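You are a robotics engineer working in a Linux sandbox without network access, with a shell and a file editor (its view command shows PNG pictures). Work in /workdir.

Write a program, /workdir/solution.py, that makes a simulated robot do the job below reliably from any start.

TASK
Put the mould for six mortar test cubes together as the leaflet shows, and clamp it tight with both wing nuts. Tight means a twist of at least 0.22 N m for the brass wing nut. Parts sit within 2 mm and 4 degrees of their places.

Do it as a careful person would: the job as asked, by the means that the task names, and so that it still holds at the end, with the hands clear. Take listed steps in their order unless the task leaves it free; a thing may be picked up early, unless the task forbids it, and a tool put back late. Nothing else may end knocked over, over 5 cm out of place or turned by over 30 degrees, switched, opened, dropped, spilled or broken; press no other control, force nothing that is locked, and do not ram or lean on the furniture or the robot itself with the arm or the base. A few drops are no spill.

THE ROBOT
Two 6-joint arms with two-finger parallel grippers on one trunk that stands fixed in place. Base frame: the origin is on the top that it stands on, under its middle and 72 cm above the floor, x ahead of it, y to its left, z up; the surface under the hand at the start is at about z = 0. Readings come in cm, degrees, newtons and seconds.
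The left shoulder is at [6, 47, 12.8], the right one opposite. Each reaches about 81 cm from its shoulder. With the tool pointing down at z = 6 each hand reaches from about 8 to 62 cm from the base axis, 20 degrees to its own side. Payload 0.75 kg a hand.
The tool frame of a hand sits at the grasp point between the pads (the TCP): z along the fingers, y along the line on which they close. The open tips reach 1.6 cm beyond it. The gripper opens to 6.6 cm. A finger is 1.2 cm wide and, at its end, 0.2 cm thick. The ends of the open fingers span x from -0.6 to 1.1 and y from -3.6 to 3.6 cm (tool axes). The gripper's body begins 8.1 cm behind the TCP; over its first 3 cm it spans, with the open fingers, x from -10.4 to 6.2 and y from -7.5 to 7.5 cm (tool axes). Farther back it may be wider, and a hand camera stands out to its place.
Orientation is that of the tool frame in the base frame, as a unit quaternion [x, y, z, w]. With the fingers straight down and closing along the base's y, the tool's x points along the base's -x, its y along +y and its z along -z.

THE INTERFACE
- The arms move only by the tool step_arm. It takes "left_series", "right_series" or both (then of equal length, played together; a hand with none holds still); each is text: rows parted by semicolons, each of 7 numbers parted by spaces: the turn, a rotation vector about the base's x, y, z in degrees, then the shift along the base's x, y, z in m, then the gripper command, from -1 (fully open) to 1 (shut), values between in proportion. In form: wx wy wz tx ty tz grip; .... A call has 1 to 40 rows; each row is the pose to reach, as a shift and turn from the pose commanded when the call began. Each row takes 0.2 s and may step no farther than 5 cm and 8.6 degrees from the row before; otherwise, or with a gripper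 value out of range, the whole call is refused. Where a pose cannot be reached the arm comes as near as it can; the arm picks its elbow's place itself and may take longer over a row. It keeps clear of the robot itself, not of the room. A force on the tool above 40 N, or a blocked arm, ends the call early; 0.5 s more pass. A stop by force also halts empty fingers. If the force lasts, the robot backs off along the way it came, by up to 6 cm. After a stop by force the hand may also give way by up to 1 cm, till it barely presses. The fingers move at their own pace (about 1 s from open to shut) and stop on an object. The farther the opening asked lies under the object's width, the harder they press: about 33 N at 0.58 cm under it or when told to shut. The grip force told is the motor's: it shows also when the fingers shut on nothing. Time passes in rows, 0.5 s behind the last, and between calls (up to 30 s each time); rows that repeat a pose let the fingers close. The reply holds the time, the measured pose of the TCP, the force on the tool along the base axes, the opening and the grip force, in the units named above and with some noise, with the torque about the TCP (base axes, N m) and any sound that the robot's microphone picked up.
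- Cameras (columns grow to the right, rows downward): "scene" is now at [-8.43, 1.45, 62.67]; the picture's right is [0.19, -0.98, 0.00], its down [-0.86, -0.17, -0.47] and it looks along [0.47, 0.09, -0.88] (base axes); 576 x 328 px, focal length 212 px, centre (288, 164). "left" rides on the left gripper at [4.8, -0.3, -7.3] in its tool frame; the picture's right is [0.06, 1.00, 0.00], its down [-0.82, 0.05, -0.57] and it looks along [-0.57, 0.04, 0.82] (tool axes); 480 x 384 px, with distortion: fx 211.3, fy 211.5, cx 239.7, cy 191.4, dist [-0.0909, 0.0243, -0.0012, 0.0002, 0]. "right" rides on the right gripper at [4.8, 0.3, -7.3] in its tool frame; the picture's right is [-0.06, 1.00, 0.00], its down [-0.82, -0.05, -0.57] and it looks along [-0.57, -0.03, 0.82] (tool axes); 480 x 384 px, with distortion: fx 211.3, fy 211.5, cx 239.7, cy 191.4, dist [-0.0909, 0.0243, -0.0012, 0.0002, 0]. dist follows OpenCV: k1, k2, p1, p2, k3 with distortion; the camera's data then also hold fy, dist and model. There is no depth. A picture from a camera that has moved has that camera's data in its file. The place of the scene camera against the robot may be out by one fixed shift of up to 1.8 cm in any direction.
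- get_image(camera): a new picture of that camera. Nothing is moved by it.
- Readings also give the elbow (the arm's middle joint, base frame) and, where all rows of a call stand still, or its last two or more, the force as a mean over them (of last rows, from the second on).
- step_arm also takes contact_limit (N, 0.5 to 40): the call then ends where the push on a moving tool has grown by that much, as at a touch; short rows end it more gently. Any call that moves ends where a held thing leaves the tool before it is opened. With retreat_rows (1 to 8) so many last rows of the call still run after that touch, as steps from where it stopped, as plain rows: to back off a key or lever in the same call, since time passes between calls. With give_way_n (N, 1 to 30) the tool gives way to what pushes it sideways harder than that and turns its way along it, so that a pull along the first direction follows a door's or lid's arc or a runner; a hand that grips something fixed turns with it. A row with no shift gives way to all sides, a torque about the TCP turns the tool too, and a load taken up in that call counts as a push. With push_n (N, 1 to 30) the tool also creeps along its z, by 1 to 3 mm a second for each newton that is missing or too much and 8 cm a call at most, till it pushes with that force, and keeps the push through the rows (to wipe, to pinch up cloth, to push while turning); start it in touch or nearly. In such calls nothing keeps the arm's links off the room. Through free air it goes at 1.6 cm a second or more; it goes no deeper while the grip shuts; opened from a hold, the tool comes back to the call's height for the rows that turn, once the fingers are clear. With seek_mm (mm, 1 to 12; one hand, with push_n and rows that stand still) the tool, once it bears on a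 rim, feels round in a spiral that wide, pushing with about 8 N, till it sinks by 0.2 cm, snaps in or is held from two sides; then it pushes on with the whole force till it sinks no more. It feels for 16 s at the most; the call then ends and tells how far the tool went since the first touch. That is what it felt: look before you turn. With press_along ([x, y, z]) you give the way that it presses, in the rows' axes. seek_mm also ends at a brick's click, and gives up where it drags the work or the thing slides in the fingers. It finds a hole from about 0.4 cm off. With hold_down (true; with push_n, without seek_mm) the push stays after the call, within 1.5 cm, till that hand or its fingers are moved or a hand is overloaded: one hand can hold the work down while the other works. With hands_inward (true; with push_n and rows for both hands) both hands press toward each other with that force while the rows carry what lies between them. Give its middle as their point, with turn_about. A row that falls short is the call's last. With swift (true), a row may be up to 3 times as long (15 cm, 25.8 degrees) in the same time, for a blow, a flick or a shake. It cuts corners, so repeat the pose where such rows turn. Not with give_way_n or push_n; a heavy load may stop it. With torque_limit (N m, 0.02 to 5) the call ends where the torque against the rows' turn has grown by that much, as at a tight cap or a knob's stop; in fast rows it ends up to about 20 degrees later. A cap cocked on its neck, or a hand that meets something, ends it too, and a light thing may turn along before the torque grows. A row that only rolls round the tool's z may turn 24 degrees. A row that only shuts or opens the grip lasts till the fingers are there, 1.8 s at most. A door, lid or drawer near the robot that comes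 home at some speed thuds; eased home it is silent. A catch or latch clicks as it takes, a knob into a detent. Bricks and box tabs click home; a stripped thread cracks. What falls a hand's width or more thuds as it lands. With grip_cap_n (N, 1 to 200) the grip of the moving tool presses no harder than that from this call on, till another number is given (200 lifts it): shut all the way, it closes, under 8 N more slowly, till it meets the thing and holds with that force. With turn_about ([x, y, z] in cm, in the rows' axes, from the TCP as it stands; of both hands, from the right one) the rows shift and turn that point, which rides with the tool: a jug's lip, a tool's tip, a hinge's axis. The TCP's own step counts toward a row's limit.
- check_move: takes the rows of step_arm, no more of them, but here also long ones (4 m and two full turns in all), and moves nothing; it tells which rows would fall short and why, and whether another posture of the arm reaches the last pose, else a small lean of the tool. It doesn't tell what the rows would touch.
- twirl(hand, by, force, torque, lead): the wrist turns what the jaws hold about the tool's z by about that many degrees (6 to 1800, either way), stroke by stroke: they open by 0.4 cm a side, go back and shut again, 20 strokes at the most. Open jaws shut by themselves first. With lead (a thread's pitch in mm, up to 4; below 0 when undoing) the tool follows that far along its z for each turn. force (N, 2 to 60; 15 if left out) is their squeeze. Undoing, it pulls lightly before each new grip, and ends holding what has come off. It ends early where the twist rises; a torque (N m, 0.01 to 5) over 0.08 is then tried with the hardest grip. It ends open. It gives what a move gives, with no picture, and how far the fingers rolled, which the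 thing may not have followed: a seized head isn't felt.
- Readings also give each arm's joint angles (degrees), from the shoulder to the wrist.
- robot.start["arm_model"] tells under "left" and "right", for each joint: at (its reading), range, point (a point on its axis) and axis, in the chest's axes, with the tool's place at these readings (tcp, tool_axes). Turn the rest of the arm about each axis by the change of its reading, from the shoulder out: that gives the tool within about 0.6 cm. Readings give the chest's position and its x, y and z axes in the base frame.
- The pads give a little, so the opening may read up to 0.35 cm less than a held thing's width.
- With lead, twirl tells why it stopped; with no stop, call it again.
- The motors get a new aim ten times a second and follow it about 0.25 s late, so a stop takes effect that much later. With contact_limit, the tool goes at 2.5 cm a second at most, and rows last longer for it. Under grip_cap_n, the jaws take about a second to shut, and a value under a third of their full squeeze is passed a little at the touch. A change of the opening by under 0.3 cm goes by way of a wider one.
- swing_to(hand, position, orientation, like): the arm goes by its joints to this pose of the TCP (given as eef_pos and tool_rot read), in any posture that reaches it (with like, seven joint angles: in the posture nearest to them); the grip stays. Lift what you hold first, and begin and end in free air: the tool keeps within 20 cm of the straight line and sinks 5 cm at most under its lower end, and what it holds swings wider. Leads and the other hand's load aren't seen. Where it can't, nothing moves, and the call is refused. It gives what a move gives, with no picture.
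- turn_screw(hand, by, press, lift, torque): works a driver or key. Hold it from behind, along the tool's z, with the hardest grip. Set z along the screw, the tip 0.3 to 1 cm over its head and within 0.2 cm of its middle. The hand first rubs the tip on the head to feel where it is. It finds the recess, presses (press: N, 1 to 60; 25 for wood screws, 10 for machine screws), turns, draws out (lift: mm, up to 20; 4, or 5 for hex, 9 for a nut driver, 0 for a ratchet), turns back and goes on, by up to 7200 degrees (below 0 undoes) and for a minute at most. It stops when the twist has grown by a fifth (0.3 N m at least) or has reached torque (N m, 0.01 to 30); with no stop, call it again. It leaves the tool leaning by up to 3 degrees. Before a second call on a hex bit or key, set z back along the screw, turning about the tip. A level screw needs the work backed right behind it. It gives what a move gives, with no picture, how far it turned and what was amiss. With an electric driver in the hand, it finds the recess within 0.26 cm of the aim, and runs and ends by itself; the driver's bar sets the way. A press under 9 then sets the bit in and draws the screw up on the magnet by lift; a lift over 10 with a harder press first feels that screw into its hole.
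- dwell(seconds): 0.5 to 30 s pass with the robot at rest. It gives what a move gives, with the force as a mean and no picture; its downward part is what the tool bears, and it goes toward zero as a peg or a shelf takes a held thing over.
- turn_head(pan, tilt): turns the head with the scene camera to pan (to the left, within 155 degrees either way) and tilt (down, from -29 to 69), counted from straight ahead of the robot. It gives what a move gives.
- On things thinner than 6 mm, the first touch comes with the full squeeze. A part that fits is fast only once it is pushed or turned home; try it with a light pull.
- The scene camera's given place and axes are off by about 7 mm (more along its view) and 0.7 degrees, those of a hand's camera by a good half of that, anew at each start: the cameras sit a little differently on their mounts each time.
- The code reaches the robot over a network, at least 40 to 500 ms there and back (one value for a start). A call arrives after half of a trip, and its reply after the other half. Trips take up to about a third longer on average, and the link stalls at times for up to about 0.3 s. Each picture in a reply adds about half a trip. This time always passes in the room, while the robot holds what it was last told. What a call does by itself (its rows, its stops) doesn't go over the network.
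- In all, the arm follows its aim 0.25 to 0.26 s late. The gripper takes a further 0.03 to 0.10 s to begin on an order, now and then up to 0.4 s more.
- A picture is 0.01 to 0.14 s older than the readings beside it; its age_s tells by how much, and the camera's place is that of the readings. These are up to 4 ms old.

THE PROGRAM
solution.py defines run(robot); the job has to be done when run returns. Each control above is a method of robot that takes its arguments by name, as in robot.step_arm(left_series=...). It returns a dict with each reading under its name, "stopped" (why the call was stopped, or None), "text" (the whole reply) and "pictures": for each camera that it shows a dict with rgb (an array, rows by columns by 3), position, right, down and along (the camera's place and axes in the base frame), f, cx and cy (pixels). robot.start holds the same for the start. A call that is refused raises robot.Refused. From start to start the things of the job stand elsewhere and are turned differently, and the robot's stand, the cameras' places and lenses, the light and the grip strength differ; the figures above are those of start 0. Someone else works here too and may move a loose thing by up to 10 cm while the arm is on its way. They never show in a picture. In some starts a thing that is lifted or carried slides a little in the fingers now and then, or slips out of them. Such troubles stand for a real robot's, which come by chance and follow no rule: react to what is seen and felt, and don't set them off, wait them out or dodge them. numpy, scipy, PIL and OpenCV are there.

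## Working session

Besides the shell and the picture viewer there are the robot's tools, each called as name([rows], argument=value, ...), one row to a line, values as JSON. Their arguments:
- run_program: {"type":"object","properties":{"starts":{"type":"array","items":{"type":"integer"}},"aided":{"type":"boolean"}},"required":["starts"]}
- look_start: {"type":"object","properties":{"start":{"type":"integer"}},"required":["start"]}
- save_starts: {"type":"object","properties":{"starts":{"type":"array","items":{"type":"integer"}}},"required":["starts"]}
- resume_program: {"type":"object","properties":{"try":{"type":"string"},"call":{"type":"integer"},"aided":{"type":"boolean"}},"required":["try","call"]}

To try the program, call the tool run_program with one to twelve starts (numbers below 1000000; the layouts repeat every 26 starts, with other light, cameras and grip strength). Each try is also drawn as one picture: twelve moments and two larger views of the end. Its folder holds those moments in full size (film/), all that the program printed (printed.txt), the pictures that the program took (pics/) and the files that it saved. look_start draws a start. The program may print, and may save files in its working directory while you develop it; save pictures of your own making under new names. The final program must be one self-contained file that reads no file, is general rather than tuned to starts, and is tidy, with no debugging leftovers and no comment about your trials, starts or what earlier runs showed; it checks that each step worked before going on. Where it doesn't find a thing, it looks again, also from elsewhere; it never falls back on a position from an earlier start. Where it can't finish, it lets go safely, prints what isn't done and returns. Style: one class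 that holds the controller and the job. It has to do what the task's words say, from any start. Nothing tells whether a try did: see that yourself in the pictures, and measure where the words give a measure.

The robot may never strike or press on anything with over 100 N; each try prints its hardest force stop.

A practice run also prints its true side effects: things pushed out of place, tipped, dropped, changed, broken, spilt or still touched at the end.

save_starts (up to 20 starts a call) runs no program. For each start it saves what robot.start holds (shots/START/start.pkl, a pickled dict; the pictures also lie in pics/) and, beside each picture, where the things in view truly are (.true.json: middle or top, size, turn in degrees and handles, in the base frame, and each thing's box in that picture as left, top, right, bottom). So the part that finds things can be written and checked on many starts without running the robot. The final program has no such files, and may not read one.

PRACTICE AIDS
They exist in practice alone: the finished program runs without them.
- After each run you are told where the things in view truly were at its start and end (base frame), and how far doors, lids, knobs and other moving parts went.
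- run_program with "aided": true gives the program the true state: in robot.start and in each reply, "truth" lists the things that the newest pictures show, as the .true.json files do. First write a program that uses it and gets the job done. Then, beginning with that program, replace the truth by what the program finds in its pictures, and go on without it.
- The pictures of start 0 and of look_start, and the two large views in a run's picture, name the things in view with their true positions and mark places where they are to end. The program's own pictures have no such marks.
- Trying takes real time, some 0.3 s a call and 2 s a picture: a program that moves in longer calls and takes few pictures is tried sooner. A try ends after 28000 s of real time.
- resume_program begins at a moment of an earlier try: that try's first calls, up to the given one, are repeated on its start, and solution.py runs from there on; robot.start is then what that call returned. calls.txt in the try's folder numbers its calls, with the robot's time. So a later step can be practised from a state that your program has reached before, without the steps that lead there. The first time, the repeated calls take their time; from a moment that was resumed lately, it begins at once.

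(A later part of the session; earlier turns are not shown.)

```bash
cd /workdir; wc -l src/*.py dev/*.py; cat src/p1_geometry.py
```

```text
  450 src/p1_geometry.py
  318 src/p2_core.py
  113 src/p3_motion.py
  213 src/p4_job.py
   11 dev/ed.py
  210 dev/geo.py
   30 dev/kin.py
   39 dev/lib0.py
   46 dev/mock.py
   14 dev/mont.py
   15 dev/t1.py
   27 dev/t10.py
   14 dev/t2.py
   19 dev/t3.py
   16 dev/t4.py
   24 dev/t5.py
   26 dev/t6.py
   65 dev/t7.py
   16 dev/t8.py
   12 dev/t9.py
    7 dev/viz.py
   60 dev/wrap.py
 1745 total
"""Put the mould for six mortar cubes together and clamp it with both wing nuts.

Lengths are in cm and angles in radians unless a name says otherwise.  One Kalman filter holds the
poses of the parts, the errors of the joints and the mounts of the cameras; it is fed by fitting the
edges of the parts' models to the pictures.  A part's frame has its origin in the middle of its foot,
x across the mould, y along it and z up.
"""
from itertools import product
from types import SimpleNamespace as Record

import cv2
import numpy as np
from scipy.spatial import ConvexHull, cKDTree
from scipy.spatial.transform import Rotation

DEG = np.pi / 180
X, Y, Z = np.eye(3)
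SAME = np.eye(4)


# ---------------------------------------------------------------------------- poses

def unit(v):
    return v / np.maximum(np.linalg.norm(v, axis=-1, keepdims=True), 1e-9)


def frame(rotation, place=(0, 0, 0)):
    pose = np.eye(4)
    pose[:3, :3], pose[:3, 3] = rotation, place
    return pose


def turn(vector):
    return cv2.Rodrigues(np.asarray(vector, float))[0]


def turn_vector(rotation):
    return Rotation.from_matrix(rotation).as_rotvec()


def spin(vector):
    return frame(turn(vector))


def level(x=0.0, y=0.0, z=0.0, yaw=0.0):
    return frame(turn(yaw * Z), (x, y, z))


def nudge(step):
    return frame(turn(step[3:]), step[:3])


def inverse(pose):
    return frame(pose[:3, :3].T, -pose[:3, :3].T @ pose[:3, 3])


def apply(pose, points):
    return points @ pose[:3, :3].T + pose[:3, 3]


def gap(goal, pose):
    """Shift and turn, along the base axes, that take pose to goal."""
    return np.r_[goal[:3, 3] - pose[:3, 3], turn_vector(goal[:3, :3] @ pose[:3, :3].T)]


def adjoint(pose):
    """Takes a small step in the pose's own axes to a twist about the base origin."""
    result = np.zeros((6, 6))
    result[:3, :3] = result[3:, 3:] = pose[:3, :3]
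    result[:3, 3:] = np.cross(pose[:3, 3], pose[:3, :3].T).T
    return result


def heading(pose):
    return np.arctan2(pose[1, 0] - pose[0, 1], pose[0, 0] + pose[1, 1])


def wrap(angle):
    return (angle + np.pi) % (2 * np.pi) - np.pi


def ramp(value, low, high):
    return np.clip((value - low) / (high - low), 0, 1)


DOWN = spin(np.pi * Y)


def hand_at(place, yaw, lean=0.0):
    """A tool pose: its camera looks towards yaw, and its fingers lean that way from straight down."""
    return level(*place, yaw) @ spin(-lean * Y) @ DOWN


# ---------------------------------------------------------------------------- shapes

EDGE, HOLE, ROD = range(3)


def edge(a, b, face, other_face, kind=EDGE, radius=0.0):
    """Rows of point, direction, both faces' normals, radius, kind and spacing along one edge."""
    a, b = np.asarray(a, float), np.asarray(b, float)
    length = np.linalg.norm(b - a)
    count = max(1, round(length / 0.2 - 0.8))
    return [np.r_[a + (b - a) * (k + 1) / (count + 1), unit(b - a), face, other_face, radius, kind, length / count]
            for k in range(count)]


def ring(centre, radius, kind=EDGE):
    rows = []
    for angle in np.arange(14) * np.pi / 7:
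        out = turn(angle * Z) @ X
        rows.append(np.r_[centre + radius * out, np.cross(Z, out), Z, -out if kind == HOLE else out,
                          0, kind, radius * np.pi / 7])
    return [rows]


def rod(x, y, low, high, radius, kind=ROD):
    return [edge((x, y, low), (x, y, high), Z, Z, kind, side * radius) for side in (1, -1)]


def prism(outline, low, high, axes=np.eye(3), foot=True):
    """Edges of an anticlockwise outline drawn out from low to high along the third of the axes."""
    corners = np.c_[outline, np.zeros(len(outline))]
    along = unit(np.roll(corners, -1, 0) - corners)
    convex = np.cross(along, np.roll(along, -1, 0))[:, 2] > 0
    corners, normals, up = corners @ axes, np.cross(along, Z) @ axes, axes[2]
    edges = []
    for i in range(len(corners)):
        j = (i + 1) % len(corners)
        edges.append(edge(corners[i] + high * up, corners[j] + high * up, up, normals[i]))
        if foot:
            edges.append(edge(corners[i] + low * up, corners[j] + low * up, -up, normals[i]))
            if convex[i]:
                edges.append(edge(corners[j] + low * up, corners[j] + high * up, normals[i], normals[j]))
    return edges


def rectangle(x, y):
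    return [(-x, -y), (x, -y), (x, y), (-x, y)]


def box(low, high):
    return np.array(list(product(*zip(low, high))), float)


def block(x, y, high, low=0.0, at=(0, 0)):
    return box((-x, -y, low), (x, y, high)) + (*at, 0)


def shape(colour, edges, solids, blocks=()):
    """Edges to fit, convex solids that hide what lies behind them, and blocks to search for."""
    rows = np.array([np.r_[row, number] for number, rows in enumerate(edges) for row in rows]).reshape(-1, 16)
    planes = [np.unique(ConvexHull(corners).equations.round(5), axis=0) for corners in solids]
    most = max(len(p) for p in planes)
    corners = np.vstack(solids)
    return Record(colour=colour, point=rows[:, :3], along=rows[:, 3:6], face=rows[:, 6:9], other_face=rows[:, 9:12],
                  radius=rows[:, 12], kind=rows[:, 13], spacing=rows[:, 14], number=rows[:, 15],
                  planes=np.array([np.resize(p, (most, 4)) for p in planes]), solids=solids,
                  low=corners.min(0), high=corners.max(0), blocks=blocks)


PLATE_TOP, WALL_HEIGHT, STUD_TOP, PIN_TOP = 1.0, 5.0, 8.1, 2.6
STUD_Y, WALL_X = 10.8, 6.2
GROOVES = (-8.4, -2.8, 2.8, 8.4)
RACK_PLACES = list(product((-4.3, 4.3), (-6.3, -2.1, 2.1, 6.3)))
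RACK_FLOOR = 0.4
UPRIGHT = np.array([X, Z, -Y])


def plate_shape():
    edges = prism(rectangle(8.17, 13.47), 0, 0.96, foot=False)
    solids = [block(8.2, 13.5, 0.96)]
    for side in (1, -1):
        edges += rod(0, side * STUD_Y, 1.8, 7.8, 0.4)
        solids.append(block(0.3, 0.3, 8.0, at=(0, side * STUD_Y)))
        for x, y in ((0, 5.6), (WALL_X, STUD_Y), (-WALL_X, STUD_Y)):
            edges += rod(x, side * y, 1.2, 2.3, 0.245)
    return shape('grey', edges, solids, [block(8.2, 13.5, PLATE_TOP)])


def wall_shape(colour, half, hole, both_sides):
    """A wall whose grooves face +x, or both ways."""
    side = [(0.6, -half)]
    for y in GROOVES:
        side += [(0.6, y - 0.34), (0.3, y - 0.34), (0.3, y + 0.34), (0.6, y + 0.34)]
    side.append((0.6, half))
    outline = side + ([(-x, -y) for x, y in side] if both_sides else [(-0.6, half), (-0.6, -half)])
    edges = prism(outline, 0, WALL_HEIGHT)
    for y in (hole, -hole):
        edges += ring(y * Y + WALL_HEIGHT * Z, 0.29, HOLE)
    solids = [box((-0.3 if both_sides else -0.6, -half, 0), (0.3, half, WALL_HEIGHT))]
    solids += [box((-0.6, side[i][1], 0), (0.6, side[i + 1][1], WALL_HEIGHT)) for i in range(0, 17, 4)]
    return shape(colour, edges, solids, [block(0.6, half, WALL_HEIGHT)])


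def partition_shape():
    half, chamfer, middle = np.array([2.75, 0.3, 2.5]), 0.125, 2.5 * Z
    axes, edges = np.eye(3), []
    for i, j, k in ((0, 1, 2), (0, 2, 1), (1, 2, 0)):
        for a, b in product((1, -1), repeat=2):
            corner, reach = middle + a * half[i] * axes[i] + b * half[j] * axes[j], (half[k] - chamfer) * axes[k]
            for face, other in ((a * axes[i], b * axes[j]), (b * axes[j], a * axes[i])):
                centre = corner - chamfer * other
                edges.append(edge(centre - reach, centre + reach, face, unit(face + other)))
    solid = np.vstack([box(-half + chamfer * (1 - axis), half - chamfer * (1 - axis)) for axis in axes]) + middle
    return shape('grey', edges, [solid], [block(2.75, 0.3, 5.0)])


def rack_shape():
    return shape('grey', [], [block(8, 8, 1.6)], [block(2.75, 0.3, 5.4, 1.6, at) for at in RACK_PLACES])


def yoke_shape():
    outline = [(-7.6, 0), (-6.9, 0), (-6.9, 0.8), (6.9, 0.8), (6.9, 0), (7.6, 0), (7.6, 1.8), (-7.6, 1.8)]
    solids = [block(7.6, 1.2, 1.8, 0.8)] + [block(0.35, 1.2, 1.8, at=(x, 0)) for x in (7.25, -7.25)]
    return shape('red', prism(outline, -1.2, 1.2, UPRIGHT) + ring(1.8 * Z, 0.47, HOLE), solids, solids[:1])


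def nut_shape():
    wing = [(0.65, 0.4), (2.0, 1.25), (2.0, 2.03), (1.71, 2.28), (1.13, 2.28), (0.6, 1.13)]
    edges = ring(1.13 * Z, 0.8) + ring(1.13 * Z, 0.425, HOLE) + rod(0, 0, 0, 1.13, 0.8, EDGE)
    solids = [np.array([turn(k * np.pi / 5 * Z) @ (0.8, 0, z) for k in range(10) for z in (0, 1.13)])]
    for axes in (UPRIGHT, UPRIGHT * (-1, -1, 1)):
        edges += prism(wing, -0.2, 0.2, axes)
        solids.append(np.array([(*corner, side) for corner in wing for side in (0.2, -0.2)]) @ axes)
    blocks = [block(0.7, 0.7, 1.13)] + [block(0.55, 0.25, 2.2, 0.9, (x, 0)) for x in (1.45, -1.45)]
    return shape('brass', edges, solids, blocks)


def finger_shape(side):
    """One finger in the tool's axes, with its pad at y = 0."""
    mirror = np.array([1, side, 1])
    outlines = [((-0.195, 0.018, 1.35), (-2.139, 0.559, -4.0), (-1, -1, 0)),
                ((-0.15, -0.007, 1.518), (0.70, -0.008, 1.622), (0, 0, 1)),
                ((0.94, 0.323, 1.3), (1.792, 2.207, -3.0), (0.5, 1, 0))]
    edges = [edge(a * mirror, b * mirror, unit(out * mirror), -unit(out * mirror)) for a, b, out in outlines]
    blade = [(-0.4, -0.12, 1.7), (1.1, -0.12, 1.8), (1.1, 0.4, 1.6), (-3.4, 0.7, -7), (-3.2, 2.4, -7),
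             (1.9, 2.4, -2.9), (2.2, 0.2, -3.5), (2.0, 3.0, -7)]
    knuckle = [(1.8, 2.3, -2.8), (2.2, 0.2, -3.5), (3.2, 0.5, -4.9), (3.3, 2.0, -4.6), (2.0, 3.4, -4.6),
               (3.4, 3.2, -5.6), (3.3, 0.6, -6.6), (-2, 5, -7.5), (3.0, 4.0, -7), (-2, 0.8, -7.5)]
    return shape('black', edges, [np.array(blade) * mirror, np.array(knuckle) * mirror])


SHAPES = {'plate': plate_shape(), 'rack': rack_shape(), 'partition': partition_shape(), 'yoke': yoke_shape(),
          'nut': nut_shape(), 'middle wall': wall_shape('green', 9.5, 5.6, True),
          'outer wall': wall_shape('blue', 12.0, STUD_Y, False)}
FINGERS = {side: finger_shape(side) for side in (1, -1)}
GRIPPER = shape('black', [], [box((-3.5, -7, -22), (6.2, 7, -7)), box((-10.4, -2.5, -16), (0, 2.5, -9))])
CAMERA_PLACES = {'left': (4.78, -0.29, -7.29), 'right': (4.79, 0.29, -7.28)}


# ---------------------------------------------------------------------------- pictures

def camera_frame(data):
    axes = np.array([data['right'], data['down'], data['along']]).T
    return frame(Rotation.from_matrix(axes).as_matrix(), data['position'])


def project(lens, points):
    """Pixels of points given in the camera's axes."""
    depth = np.maximum(points[..., 2], 0.3)
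    x, y = points[..., 0] / depth, points[..., 1] / depth
    k1, k2, p1, p2 = lens.distortion[:4]
    r2 = np.minimum(x * x + y * y, 4)
    scale = 1 + k1 * r2 + k2 * r2 * r2
    return np.stack([lens.fx * (x * scale + 2 * p1 * x * y + p2 * (r2 + 2 * x * x)) + lens.cx,
                     lens.fy * (y * scale + 2 * p2 * x * y + p1 * (r2 + 2 * y * y)) + lens.cy], -1)


def ground(lens, camera, pixels, height):
    """Where the rays of pixels meet a level plane."""
    matrix = np.array([[lens.fx, 0, lens.cx], [0, lens.fy, lens.cy], [0, 0, 1]])
    flat = cv2.undistortPoints(np.asarray(pixels, float).reshape(-1, 1, 2), matrix, lens.distortion)[:, 0]
    rays = np.c_[flat, np.ones(len(flat))] @ camera[:3, :3].T
    return camera[:3, 3] + rays * ((height - camera[2, 3]) / np.minimum(rays[:, 2:], -1e-3))


def sample(image, pixels, method=cv2.INTER_LINEAR):
    pixels = pixels.astype(np.float32)
    return cv2.remap(image, pixels[..., 0], pixels[..., 1], method, borderMode=cv2.BORDER_REPLICATE)


def hidden(body, eye, points):
    """Which points a shape hides from the eye, all in the shape's frame."""
    with np.errstate(all='ignore'):
        near, far = (body.low - eye) / (points - eye), (body.high - eye) / (points - eye)
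        result = np.minimum(near, far).max(1).clip(0) < np.maximum(near, far).min(1).clip(None, 1)
        normals, offsets = body.planes[..., :3], body.planes[..., 3] + 0.015
        start, end = normals @ eye + offsets, np.tensordot(points[result], normals, (1, 2)) + offsets
        crossing = start / (start - end)
    enters = np.where(start > 0, np.where(end < 0, crossing, 2), 0).max(-1)
    leaves = np.where((start <= 0) & (end > 0), crossing, 1).min(-1)
    result[result] = (enters < leaves).any(-1)
    return result


def chroma(rgb):
    logs = np.log(np.maximum(rgb, 0) + 12.0)
    return logs[..., ::2] - logs[..., 1:2]


def likeness(colour, rgb, table):
    """From 0 to 1: how well pixels have a named colour, judged against the table's chroma."""
    if colour == 'black':
        return ramp(rgb.max(-1), 95, 65)
    red, blue = np.moveaxis(chroma(rgb) - table, -1, 0)
    if colour == 'blue':
        return ramp(blue - red, 0.48, 0.7) * ramp(blue, 0.15, 0.3)
    if colour == 'green':
        return ramp(-red - blue, 0.12, 0.35) * ramp(-red, 0.12, 0.25)
    if colour == 'red':
        return ramp(red + 0.5 * blue, 0.22, 0.45) * ramp(red, 0.2, 0.35)
    if colour == 'brass':
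        return ramp(-blue, 0.1, 0.28) * ramp(red, -0.2, -0.08) * ramp(red, 0.6, 0.45)
    return ramp(blue - red, 0.05, 0.17) * ramp(blue - red, 0.7, 0.5) * ramp(blue, -0.02, 0.05)


def contrast(lens, camera, mask, blocks, rest, places):
    """For each (x, y, yaw): by how much the mask is stronger inside the blocks' outline than outside."""
    points, inner, outer, faces = [], [], [], []
    for corners in blocks:
        middle, half = corners.mean(0), np.ptp(corners, axis=0) / 2
        for i, j, k in ((0, 1, 2), (0, 2, 1), (1, 2, 0)):
            count = int(np.ceil(half[k] / 1.3))
            for a, b, step in product((1, -1), (1, -1), (np.arange(count) + 0.5) * 2 / count - 1):
                pair = np.array([a * np.eye(3)[i], b * np.eye(3)[j]])
                points.append(middle + (pair.sum(0) + step * np.eye(3)[k]) * half)
                inner.append(points[-1] - pair.sum(0) * np.minimum(half * 0.9, 0.6))
                outer.append(points[-1] + pair.sum(0) * min(0.8, 0.4 + half[:2].min() / 2))
                faces.append(pair * half[k] / count)
    rotations = Rotation.from_rotvec(places[:, 2:] * Z).as_matrix()
    origins = places * (1, 1, 0) + rotations @ rest[:3, 3]
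    rotations = rotations @ rest[:3, :3]
    eyes = np.einsum('nji,nj->ni', rotations, camera[:3, 3] - origins)
    facing = np.einsum('mfi,nmi->nmf', faces, eyes[:, None] - points)
    weight = (facing[..., 0] * facing[..., 1] < 0) * np.abs(faces).sum((1, 2))
    view = np.swapaxes(camera[:3, :3].T @ rotations, 1, 2)
    offset = ((origins - camera[:3, 3]) @ camera[:3, :3])[:, None]
    inside, outside = (sample(mask, project(lens, np.array(p) @ view + offset)) for p in (inner, outer))
    return ((inside - 0.7 * outside) * weight).sum(1) / (weight.sum(1) + 1e-9)


def edge_peaks(picture, marks, reach):
    """Offsets in pixels along each mark's normal, and how much like the expected edge each one looks."""
    steps = np.arange(-reach - 2, reach + 2.1, 0.5)
    lines = marks.pixel[:, None] + steps[:, None] * marks.normal[:, None]
    sideways = marks.normal[:, None, ::-1] * (1, -1)
    colours = sum(sample(picture.image, lines + k * sideways, cv2.INTER_CUBIC) for k in (-1, 0, 1)) / 3
    change = colours[:, 4:-2] - colours[:, 2:-4]
    light = change.mean(2)
    size = np.sqrt(light ** 2 + 6 * change.var(2))
    before, here, after = size[:, :-2], size[:, 1:-1], size[:, 2:]
    peak = (here > before) & (here >= after)
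    offsets = steps[4:-4] + peak * 0.25 * (before - after) / np.minimum(before - 2 * here + after, -1e-6)
    strength = (here / (colours[:, 4:-4].mean(2) + 25)) ** 2
    scores = peak * strength / (strength + 0.07 ** 2)
    scores[(marks.kind[:, None] != EDGE) & (light[:, 1:-1] > 0)] *= 0.05
    for colour in set(marks.colour):
        rows = marks.colour == colour
        match = likeness(colour, colours[rows], picture.table)
        scores[rows] *= 0.05 + 0.95 * np.maximum(match[:, :-8], match[:, 2:-6])
    return offsets, scores


def best_guess(spread, scores, reach, random):
    """The standard normal vector z for which the pixel offsets spread @ z meet most edges."""
    values, vectors = np.linalg.eigh(spread.T @ spread / len(spread))
    values, vectors = values[-6:], vectors[:, -6:]
    spread = spread @ vectors
    mean, covariance = np.zeros(6), np.diag(1 / (1 / 1.7 + values / (0.6 * reach) ** 2))
    rows = np.arange(len(spread)) * (scores.shape[1] + 2)
    for blur in np.geomspace(max(1.2, reach / 7), 1.0, 7):
        field = cv2.GaussianBlur(scores.astype(np.float32), (8 * int(2 * blur) + 1, 1), 2 * blur) * 5 * blur
        field = np.log(np.pad(field.clip(0, 1), ((0, 0), (1, 1)), constant_values=0.1) + 0.3).ravel()
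        tries = random.multivariate_normal(mean, covariance, 1200)
        columns = np.clip((tries @ spread.T + reach) * 2 + 1.5, 0, scores.shape[1] + 1).astype(int)
        merit = field[rows + columns].sum(1) * min(0.5, 60 / len(rows)) - 0.5 * (tries ** 2).sum(1)
        best = tries[np.argsort(-merit)[:50]]
        mean, covariance = best[:12].mean(0), np.cov(best.T) * 1.4
    return vectors @ mean


def nearest_edges(offsets, scores, expected, width):
    """For each mark the offset of the edge near the expected one, and the trust in it from 0 to 1."""
    weights = scores * np.exp(-0.5 * ((offsets - expected[:, None]) / width) ** 2)
    total = weights.sum(1) + 1e-9
    return (weights * offsets).sum(1) / total, total / (total + 0.1)


def condition(mean, covariance, rows, values, weights):
    """A Gaussian's mean and covariance given rows @ state = values, each with the weight 1 / variance."""
    weighted = rows.T * weights
    covariance = np.linalg.solve(np.eye(len(mean)) + covariance @ (weighted @ rows), covariance)
    covariance = (covariance + covariance.T) / 2
    return mean + covariance @ (weighted @ (values - rows @ mean)), covariance


# ---------------------------------------------------------------------------- arms

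JOINTS = [0, 1, 3, 4, 5, 6]
DEAD_BAND = np.array([0.18, 1.15, 0.45, 0.18, 0.3, 0.26]) * DEG
WRIST_LENGTH, WRIST_REACH = 19.97, 57.0


def forward(arm, joints):
    """The tool's pose at these joint angles, and each joint's twist about the base origin."""
    pose, points, axes = SAME, [], []
    for point, axis, angle in zip(arm.points, arm.axes, joints - arm.home):
        points.append(apply(pose, point))
        axes.append(pose[:3, :3] @ axis)
        rotation = turn(axis * angle)
        pose = pose @ frame(rotation, point - rotation @ point)
    return pose @ arm.home_tool, np.c_[np.cross(points, axes), axes].T


def tool_jacobian(pose, twists):
    return np.vstack([twists[:3] + np.cross(twists[3:].T, pose[:3, 3]).T, twists[3:]])


def backward(arm, goal, joints):
    """Joint angles, found from the given ones, that bring the tool as near to goal as it can come."""
    scale = np.repeat([1.0, 20.0], 3)
    for _ in range(25):
        pose, twists = forward(arm, joints)
        jacobian = tool_jacobian(pose, twists) * scale[:, None]
        step = np.linalg.solve(jacobian.T @ jacobian + 0.3 * np.eye(6), jacobian.T @ (gap(goal, pose) * scale))
        joints = joints + step / max(1.0, np.abs(step).max() / 0.4)
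        if np.abs(step).max() < 2e-4:
            break
    return joints


def hand_angles(arm, pose):
    """The tool's yaw, counted within half a turn of the way the arm points, and its tilt vector."""
    upright = pose @ DOWN
    bearing = np.arctan2(*(pose[:2, 3] - arm.shoulder[:2])[::-1])
    yaw = bearing + wrap(heading(upright) - bearing)
    return yaw, turn_vector(turn(-yaw * Z) @ upright[:3, :3])


def line(arm, start, goal, pace):
    """Tool poses for the rows of a straight move that starts and ends gently."""
    (yaw, tilt), (last_yaw, last_tilt) = hand_angles(arm, start), hand_angles(arm, goal)
    shift = goal[:3, 3] - start[:3, 3]
    turning = np.hypot(last_yaw - yaw, np.linalg.norm(last_tilt - tilt))
    count = int(np.ceil(max(np.linalg.norm(shift) / pace, turning / (6.5 * DEG), 0.5)))
    speeds = np.r_[0.3, 0.7, np.ones(count - 1), 0.65, 0.35, 0.12] if count > 1 else np.array([0.7, 0.3])
    return [level(*start[:3, 3] + part * shift, yaw + part * (last_yaw - yaw))
            @ spin(tilt + part * (last_tilt - tilt)) @ DOWN for part in np.cumsum(speeds) / speeds.sum()]
```

```bash
cd /workdir; cat src/p2_core.py
```

```text
# ---------------------------------------------------------------------------- the job

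WOBBLE = np.repeat([0.08, 0.2 * DEG], 3)
ON_TABLE = np.array([1.2, 1.2, 0.01, 0.001, 0.001, 5 * DEG])
IN_RACK = np.array([0.05, 0.05, 0.02, 0.8 * DEG, 0.2 * DEG, 0.8 * DEG])
IN_HAND = np.array([0.1, 0.06, 0.1, 1.5 * DEG, 2 * DEG, 1.2 * DEG])
SEATED = np.array([0.04, 0.04, 0.02, 0.3 * DEG, 0.3 * DEG, 0.3 * DEG])
PAD = np.array([0.3, 0, 1.1])
WALL = Record(yaw=-90 * DEG, height=3.1, width=1.2, opening=2.8, leans=range(-30, 31, 5), enter=1.6, over=8.5,
              release=-0.2)
HANDLING = {'middle wall': WALL, 'outer wall': WALL,
            'partition': Record(yaw=-90 * DEG, height=3.85, width=5.5, opening=6.6, leans=range(0, 43, 3), enter=5.0,
                                over=6.5, release=2.0),
            'yoke': Record(yaw=0, height=1.5, width=2.4, opening=4.0, leans=range(0, 31, 5), enter=2.1, over=3.5,
                           release=0),
            'nut': Record(yaw=-90 * DEG, height=1.45, width=4.0, opening=5.6, leans=range(0, 31, 5), enter=1.1,
                          over=2.5, release=0)}
STOCK = {'plate': 1, 'rack': 1, 'middle wall': 1, 'outer wall': 2, 'yoke': 2, 'nut': 2}


class MouldJob:
    """The controller of both arms, what it believes about the room, and the steps of the job."""

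    def __init__(self, robot):
        self.robot = robot
        self.random = np.random.default_rng(0)
        self.state, self.covariance = np.zeros(0), np.zeros((0, 0))
        self.scene_error = self.more_state(np.repeat([0.8, 0.6 * DEG], 3))
        self.arms = {name: self.new_arm(name, side) for name, side in (('left', 1), ('right', -1))}
        self.left, self.right = self.arms.values()
        self.things = []
        self.table_chroma = {}
        self.read(robot.start)

    # ------------------------------------------------------------------------ belief

    def more_state(self, spread):
        span = slice(len(self.state), len(self.state) + len(spread))
        self.state, self.covariance = np.pad(self.state, (0, len(spread))), np.pad(self.covariance, (0, len(spread)))
        self.covariance[span, span] = np.diag(np.square(spread))
        return span

    def new_arm(self, name, side):
        start = self.robot.start
        model, chest = start['arm_model'][name], np.array(start['chest position']) * Z
        tool = frame(Rotation.from_quat(start[name + '_tool_rot']).as_matrix(), start[name + '_eef_pos'])
        return Record(name=name, side=side, home=np.radians(model['at'])[JOINTS],
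                      limits=np.radians(model['range'])[JOINTS], points=np.array(model['point'])[JOINTS] + chest,
                      axes=unit(np.array(model['axis'])[JOINTS]), shoulder=model['point'][1] + chest,
                      home_tool=frame(Rotation.from_matrix(np.transpose(model['tool_axes'])).as_matrix(),
                                      model['tcp'] + chest),
                      mount=inverse(tool) @ camera_frame(start['pictures'][name]),
                      offsets=self.more_state(np.array([1.8, 1.2, 1.2, 3.5, 2.2, 1.8]) * DEG),
                      mount_error=self.more_state([0.3, 0.3, 0.5] + [0.4 * DEG] * 3), wobble=self.more_state(WOBBLE),
                      band=DEAD_BAND.copy(), slack=np.zeros(6), grip=-1.0, seen_from=tool, load=None)

    def read(self, reply):
        """Take in a reply; the joint angles are sharpened with the tool's pose, which is read more finely."""
        self.reply = reply
        for name, arm in self.arms.items():
            joints = np.radians(reply[name + '_joint angles'])[JOINTS]
            told = frame(Rotation.from_quat(reply[name + '_tool_rot']).as_matrix(), reply[name + '_eef_pos'])
            pose, twists = forward(arm, joints)
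            weights = np.repeat([0.012, 0.05 * DEG], 3) ** -2.0
            arm.joints = joints + condition(np.zeros(6), np.eye(6) * (0.035 * DEG) ** 2, tool_jacobian(pose, twists),
                                            gap(told, pose), weights)[0]
            arm.opening = reply[name + '_opening']

    def linked(self, pose, jacobian, span):
        """Follow a frame by the small step that a span of the state holds."""
        pose, jacobian = pose @ nudge(self.state[span]), jacobian.copy()
        jacobian[:, span] += adjoint(pose)
        return pose, jacobian

    def locate(self, item):
        """The true pose of a tool or a thing, and its twist for each entry of the state."""
        jacobian = np.zeros((6, len(self.state)))
        if item is None:
            return SAME, jacobian
        if hasattr(item, 'joints'):
            pose, jacobian[:, item.offsets] = forward(item, item.joints + self.state[item.offsets])
            return self.linked(pose, jacobian, item.wobble)
        pose, jacobian = self.locate(item.parent)
        pose, jacobian = self.linked(pose @ item.pivot, jacobian, item.span)
        return pose @ item.rest, jacobian

    def pose(self, item):
        return self.locate(item)[0]

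    def locate_camera(self, picture):
        if picture.arm is None:
            return self.linked(picture.told, np.zeros((6, len(self.state))), self.scene_error)
        pose, jacobian = self.locate(picture.arm)
        return self.linked(pose @ picture.arm.mount, jacobian, picture.arm.mount_error)

    def new_thing(self, kind, parent, pose, spread):
        thing = Record(number=len(self.things), kind=kind, shape=SHAPES[kind], span=self.more_state(np.zeros(6)))
        self.things.append(thing)
        self.put(thing, parent, pose, spread)
        return thing

    def put(self, thing, parent, pose, spread, pivot=None):
        """Believe afresh that a thing has this pose on its parent, unsure by spread about the pivot."""
        pivot = pose if pivot is None else pivot
        thing.parent, thing.pivot, thing.rest, thing.lost = parent, pivot, inverse(pivot) @ pose, False
        self.state[thing.span] = self.covariance[thing.span] = self.covariance[:, thing.span] = 0
        self.doubt(thing.span, spread)

    def doubt(self, span, spread):
        self.covariance[span, span] += np.diag(np.square(spread))

    def all_of(self, kind):
        return [thing for thing in self.things if thing.kind == kind]

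    # ------------------------------------------------------------------------ seeing

    def snap(self, arm=None):
        """A new picture from an arm's camera, or from the scene camera."""
        name = arm.name if arm else 'scene'
        data = self.robot.get_image(camera=name)['pictures'][name]
        lens = Record(fx=data['f'], fy=data.get('fy', data['f']), cx=data['cx'], cy=data['cy'],
                      distortion=np.array(data.get('dist', np.zeros(5)), float))
        picture = Record(arm=arm, lens=lens, told=camera_frame(data),
                         image=cv2.GaussianBlur(data['rgb'].astype(np.float32), (0, 0), 0.6))
        if arm:
            arm.joints = backward(arm, picture.told @ inverse(arm.mount), arm.joints)
        for each in self.arms.values():
            self.age_wobble(each)
        height, width = picture.image.shape[:2]
        pixels = np.mgrid[4:width:8, 4:height:8].reshape(2, -1).T
        colours = picture.image[pixels[:, 1], pixels[:, 0]]
        red, blue = chroma(colours).T
        wood = self.on_bench(ground(lens, picture.told, pixels, 0)) & (colours.max(1) > 70)
        wood &= (-0.5 < blue) & (blue < -0.06) & (-0.06 < red) & (red < 0.32)
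        if wood.sum() > 40:
            self.table_chroma[name] = np.median(chroma(colours[wood]), 0)
        picture.table = self.table_chroma.get(name, np.array([0.1, -0.18]))
        return picture

    def age_wobble(self, arm):
        """The part of a hand's error that the joint offsets leave over fades as the hand moves on."""
        tool = forward(arm, arm.joints)[0]
        kept = np.exp(-np.linalg.norm(gap(tool, arm.seen_from) * np.repeat([1, 15], 3)) / 20 - 0.005)
        arm.seen_from = tool
        self.state[arm.wobble] *= kept
        self.covariance[arm.wobble] *= kept
        self.covariance[:, arm.wobble] *= kept
        self.doubt(arm.wobble, WOBBLE * np.sqrt(1 - kept ** 2))

    @staticmethod
    def on_bench(points):
        return (points[..., 0] > -3) & (points[..., 0] < 60) & (np.abs(points[..., 1]) < 62)

    def fingers(self, arm):
        tool, jacobian = self.locate(arm)
        return [(FINGERS[side], tool @ level(y=side * arm.opening / 2), jacobian) for side in (1, -1)]

    def marks(self, picture, with_fingers=False):
        """Points on the edges that the picture should show, and how each moves with the state."""
        camera, camera_jacobian = self.locate_camera(picture)
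        things = [thing for thing in self.things if not thing.lost]
        bodies = [(thing.shape, *self.locate(thing)) for thing in things]
        blockers = bodies + [finger for arm in self.arms.values() for finger in self.fingers(arm)]
        blockers += [(GRIPPER, *self.locate(arm)) for arm in self.arms.values() if arm is not picture.arm]
        owners = [thing.number for thing in things]
        if with_fingers:
            bodies, owners = bodies + self.fingers(picture.arm), owners + [-1, -1]
        size, columns = np.array(picture.image.shape[1::-1]), []
        for owner, (body, pose, jacobian) in zip(owners, bodies):
            view = inverse(camera) @ pose
            eye = inverse(view)[:3, 3]
            points = body.point + body.radius[:, None] * unit(np.cross(body.along, eye - body.point))
            rays, seen = unit(eye - points), apply(view, points)
            facing = np.c_[(body.face * rays).sum(1), (body.other_face * rays).sum(1)]
            pixels = project(picture.lens, seen)
            tangents = (project(picture.lens, apply(view, points + 0.01 * body.along)) - pixels) * 100
            wanted = np.arange(len(points)) * 0.618 % 1 < np.linalg.norm(tangents, axis=1) * body.spacing / 4
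            wanted &= (body.radius != 0) | (facing.max(1, initial=0) > 0.05) | (owner < 0)
            i = np.flatnonzero(wanted & (seen[:, 2] > 2) & ((pixels > 4) & (pixels < size - 5)).all(1))
            outline = (body.radius[i] != 0) | (facing[i].min(1, initial=0) < 0)
            outward = np.where((outline & (body.kind[i] != HOLE))[:, None], body.face[i], 0) + body.other_face[i]
            outward = np.where(body.radius[i, None] != 0, points[i] - body.point[i], outward)
            outward = body.face[i] if owner < 0 else outward
            slopes = np.stack([project(picture.lens, apply(view, points[i] + 0.001 * axis)) - pixels[i]
                               for axis in np.eye(3)], -1) * 1000
            normals = unit(tangents[i, ::-1] * (1, -1))
            gradients = np.einsum('np,npi->ni', normals, slopes)
            signs = np.sign((gradients * outward).sum(1, keepdims=True) + 1e-12)
            gradients, points = signs * gradients @ pose[:3, :3].T, apply(pose, points[i])
            columns.append((np.full(len(i), owner), body.number[i] + 1000 * len(columns), body.kind[i],
                            np.full(len(i), body.colour), outline, points, seen[i, 2], pixels[i], normals * signs,
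                            np.c_[gradients, np.cross(points, gradients)] @ (jacobian - camera_jacobian)))
        names = 'owner', 'edge', 'kind', 'colour', 'outline', 'point', 'depth', 'pixel', 'normal', 'rows'
        marks = Record(**{name: np.concatenate(column) for name, column in zip(names, zip(*columns))})
        keep = np.ones(len(marks.owner), bool)
        for body, pose, _ in blockers:
            i, local = np.flatnonzero(keep & (marks.owner >= 0)), inverse(pose)
            keep[i] = ~hidden(body, apply(local, camera[:3, 3]), apply(local, marks.point[i]))
        i = np.flatnonzero(keep)
        a, b = i[cKDTree(marks.pixel[i]).query_pairs(5, output_type='ndarray')].T
        apart = np.abs(((marks.pixel[a] - marks.pixel[b]) * marks.normal[a]).sum(1))
        clash = (marks.edge[a] != marks.edge[b]) & (np.abs((marks.normal[a] * marks.normal[b]).sum(1)) > 0.95)
        clash &= (apart > 0.25) & (apart < 2.8)
        crowded = np.isin(np.arange(len(keep)), np.r_[a[clash], b[clash]])
        keep &= ~crowded | marks.outline
        _, which, counts = np.unique(marks.edge * keep, return_inverse=True, return_counts=True)
        noise = np.where(crowded, 1.0, 0.25) + (0.015 * picture.lens.fx / marks.depth) ** 2
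        marks.weight = 1 / noise / np.maximum(1, counts[which] / 4)
        return Record(**{name: column[keep] for name, column in vars(marks).items()})

    def family(self, owner):
        """The number of the thing that carries this one, or its own."""
        parent = self.things[owner].parent if owner >= 0 else None
        return getattr(parent, 'number', owner)

    def lock_on(self, picture, marks, prior, reach):
        """Move the state to where the marks meet edges, one rigid group after the other."""
        offsets, scores = edge_peaks(picture, marks, reach)
        offsets = offsets + (marks.rows @ self.state)[:, None]
        families = np.array([self.family(owner) for owner in range(len(self.things))] + [-1])[marks.owner]
        groups = sorted((families == f for f in set(families)), key=lambda group: -group.sum())
        groups += [(marks.owner == owner) for owner in set(marks.owner) if self.family(owner) != owner]
        mean, covariance = prior
        for group in groups:
            i = np.flatnonzero(group)
            i = i[::1 + len(i) // 400]
            if len(i) < 8:
                continue
            rows, guess = marks.rows[i], mean
            root = np.linalg.cholesky(covariance + 1e-11 * np.eye(len(mean)))
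            spread = rows @ root
            if (spread ** 2).sum(1).mean() > 0.8:
                columns = np.arange(scores.shape[1]) + np.rint(2 * rows @ (mean - self.state))[:, None].astype(int)
                shifted = np.take_along_axis(scores[i], columns.clip(0, scores.shape[1] - 1), 1)
                shifted[(columns < 0) | (columns >= scores.shape[1])] = 0
                guess = mean + root @ best_guess(spread, shifted, reach, self.random)
            for width in (2.0, 1.4, 1.0):
                values, trust = nearest_edges(offsets[i], scores[i], rows @ guess, width)
                guess, narrower = condition(mean, covariance, rows, values, trust * marks.weight[i] / width ** 2 / 2)
            if trust.mean() > 0.42:
                mean, covariance = guess, narrower
        self.state = mean

    def fit(self, picture, with_fingers=False):
        """Update the belief from a picture; each thing is told how well its edges were met."""
        prior = self.state.copy(), self.covariance
        for thing in self.things:
            thing.support, thing.shown = 0.0, 0
        marks = self.marks(picture, with_fingers)
        if len(marks.owner) < 8:
            return
        spread = np.sqrt(((marks.rows @ self.covariance) * marks.rows).sum(1))
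        if np.percentile(spread, 98) > 0.9:
            self.lock_on(picture, marks, prior, int(np.clip(3.5 * np.percentile(spread, 98) + 3, 6, 45)))
        for widths in ((2.0, 1.5, 1.2), (1.2, 1.0, 0.8), (0.8, 0.7)):
            marks = self.marks(picture, with_fingers)
            if len(marks.owner) < 8:
                self.state = prior[0]
                return
            offsets, scores = edge_peaks(picture, marks, 4)
            offsets = offsets + (marks.rows @ self.state)[:, None]
            for width in widths:
                values, trust = nearest_edges(offsets, scores, marks.rows @ self.state, width)
                shown = np.bincount(marks.owner + 1, minlength=len(self.things) + 1)
                support = np.bincount(marks.owner + 1, trust, len(shown)) / np.maximum(shown, 1)
                accepted = ((support > 0.38) & (shown >= 8))[marks.owner + 1]
                self.state, covariance = condition(*prior, marks.rows, values, trust * marks.weight * accepted)
        self.covariance = covariance
        for thing in self.things:
            thing.support, thing.shown = support[thing.number + 1], shown[thing.number + 1]

    def look(self, arm, with_fingers=False):
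        picture = self.snap(arm)
        self.fit(picture, with_fingers)
        return picture

    @staticmethod
    def met(thing):
        """Whether the last picture showed the thing where it is believed to be."""
        return thing.shown >= 12 and thing.support > 0.55

    def search(self, picture, kind, rest=SAME, near=None):
        """Likely poses on the table of a kind of thing, best first, each with its score."""
        body, camera = SHAPES[kind], self.locate_camera(picture)[0]
        mask = likeness(body.colour, picture.image, picture.table).astype(np.float32)
        middles = apply(rest, np.mean(body.blocks, 1))
        solid = (mask > 0.5).astype(np.uint8)
        if kind == 'rack':
            brush = np.ones((round(3.3 * picture.lens.fx / max(camera[2, 3], 10)) | 1,) * 2, np.uint8)
            solid[cv2.dilate(cv2.morphologyEx(solid, cv2.MORPH_OPEN, brush), brush) > 0] = 0
        if kind == 'nut':
            _, blobs, sizes, centres = cv2.connectedComponentsWithStats(solid)
            depths = apply(inverse(camera), ground(picture.lens, camera, np.nan_to_num(centres), 1))[:, 2]
            solid[(sizes[:, cv2.CC_STAT_AREA] * (depths / picture.lens.fx) ** 2 > 16)[blobs]] = 0
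        pixels = np.argwhere(solid)[:, ::-1]
        if not len(pixels):
            return []
        mask = cv2.GaussianBlur(np.pad(mask[1:-1, 1:-1], 1), (0, 0), 0.7)
        seeds = ground(picture.lens, camera, self.random.choice(pixels, 30000), middles[:, 2].mean())
        seeds = seeds[self.on_bench(seeds) & (near is None or np.hypot(*(seeds[:, :2] - near[:2]).T) < 20)][:4000]
        if not len(seeds):
            return []
        yaws = self.random.uniform(-np.pi, np.pi, (len(seeds), 1))
        places = np.c_[(seeds - Rotation.from_rotvec(yaws * Z).apply(self.random.choice(middles, len(seeds))))[:, :2], yaws]
        size = np.array([1, 1, 1.5 / body.high[:2].max()])
        for step in (1.5, 1.0, 0.6, 0.4, 0.25, 0.15, 0):
            scores = contrast(picture.lens, camera, mask, body.blocks, rest, places) * self.on_bench(places)
            best, left = [], np.argsort(-scores)
            while len(left) and len(best) < 14:
                best.append(left[0])
                left = left[np.hypot(*(places[left, :2] - places[left[0], :2]).T) > 2.2]
            places = places[best]
            if step:
                jitter = self.random.normal(size=(70, len(best), 3)) * step * size
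                places = np.vstack([places, *(places + jitter)])
        return [(scores[i], level(*place[:2], 0, wrap(2 * place[2]) / 2) @ rest) for i, place in zip(best, places)]
```

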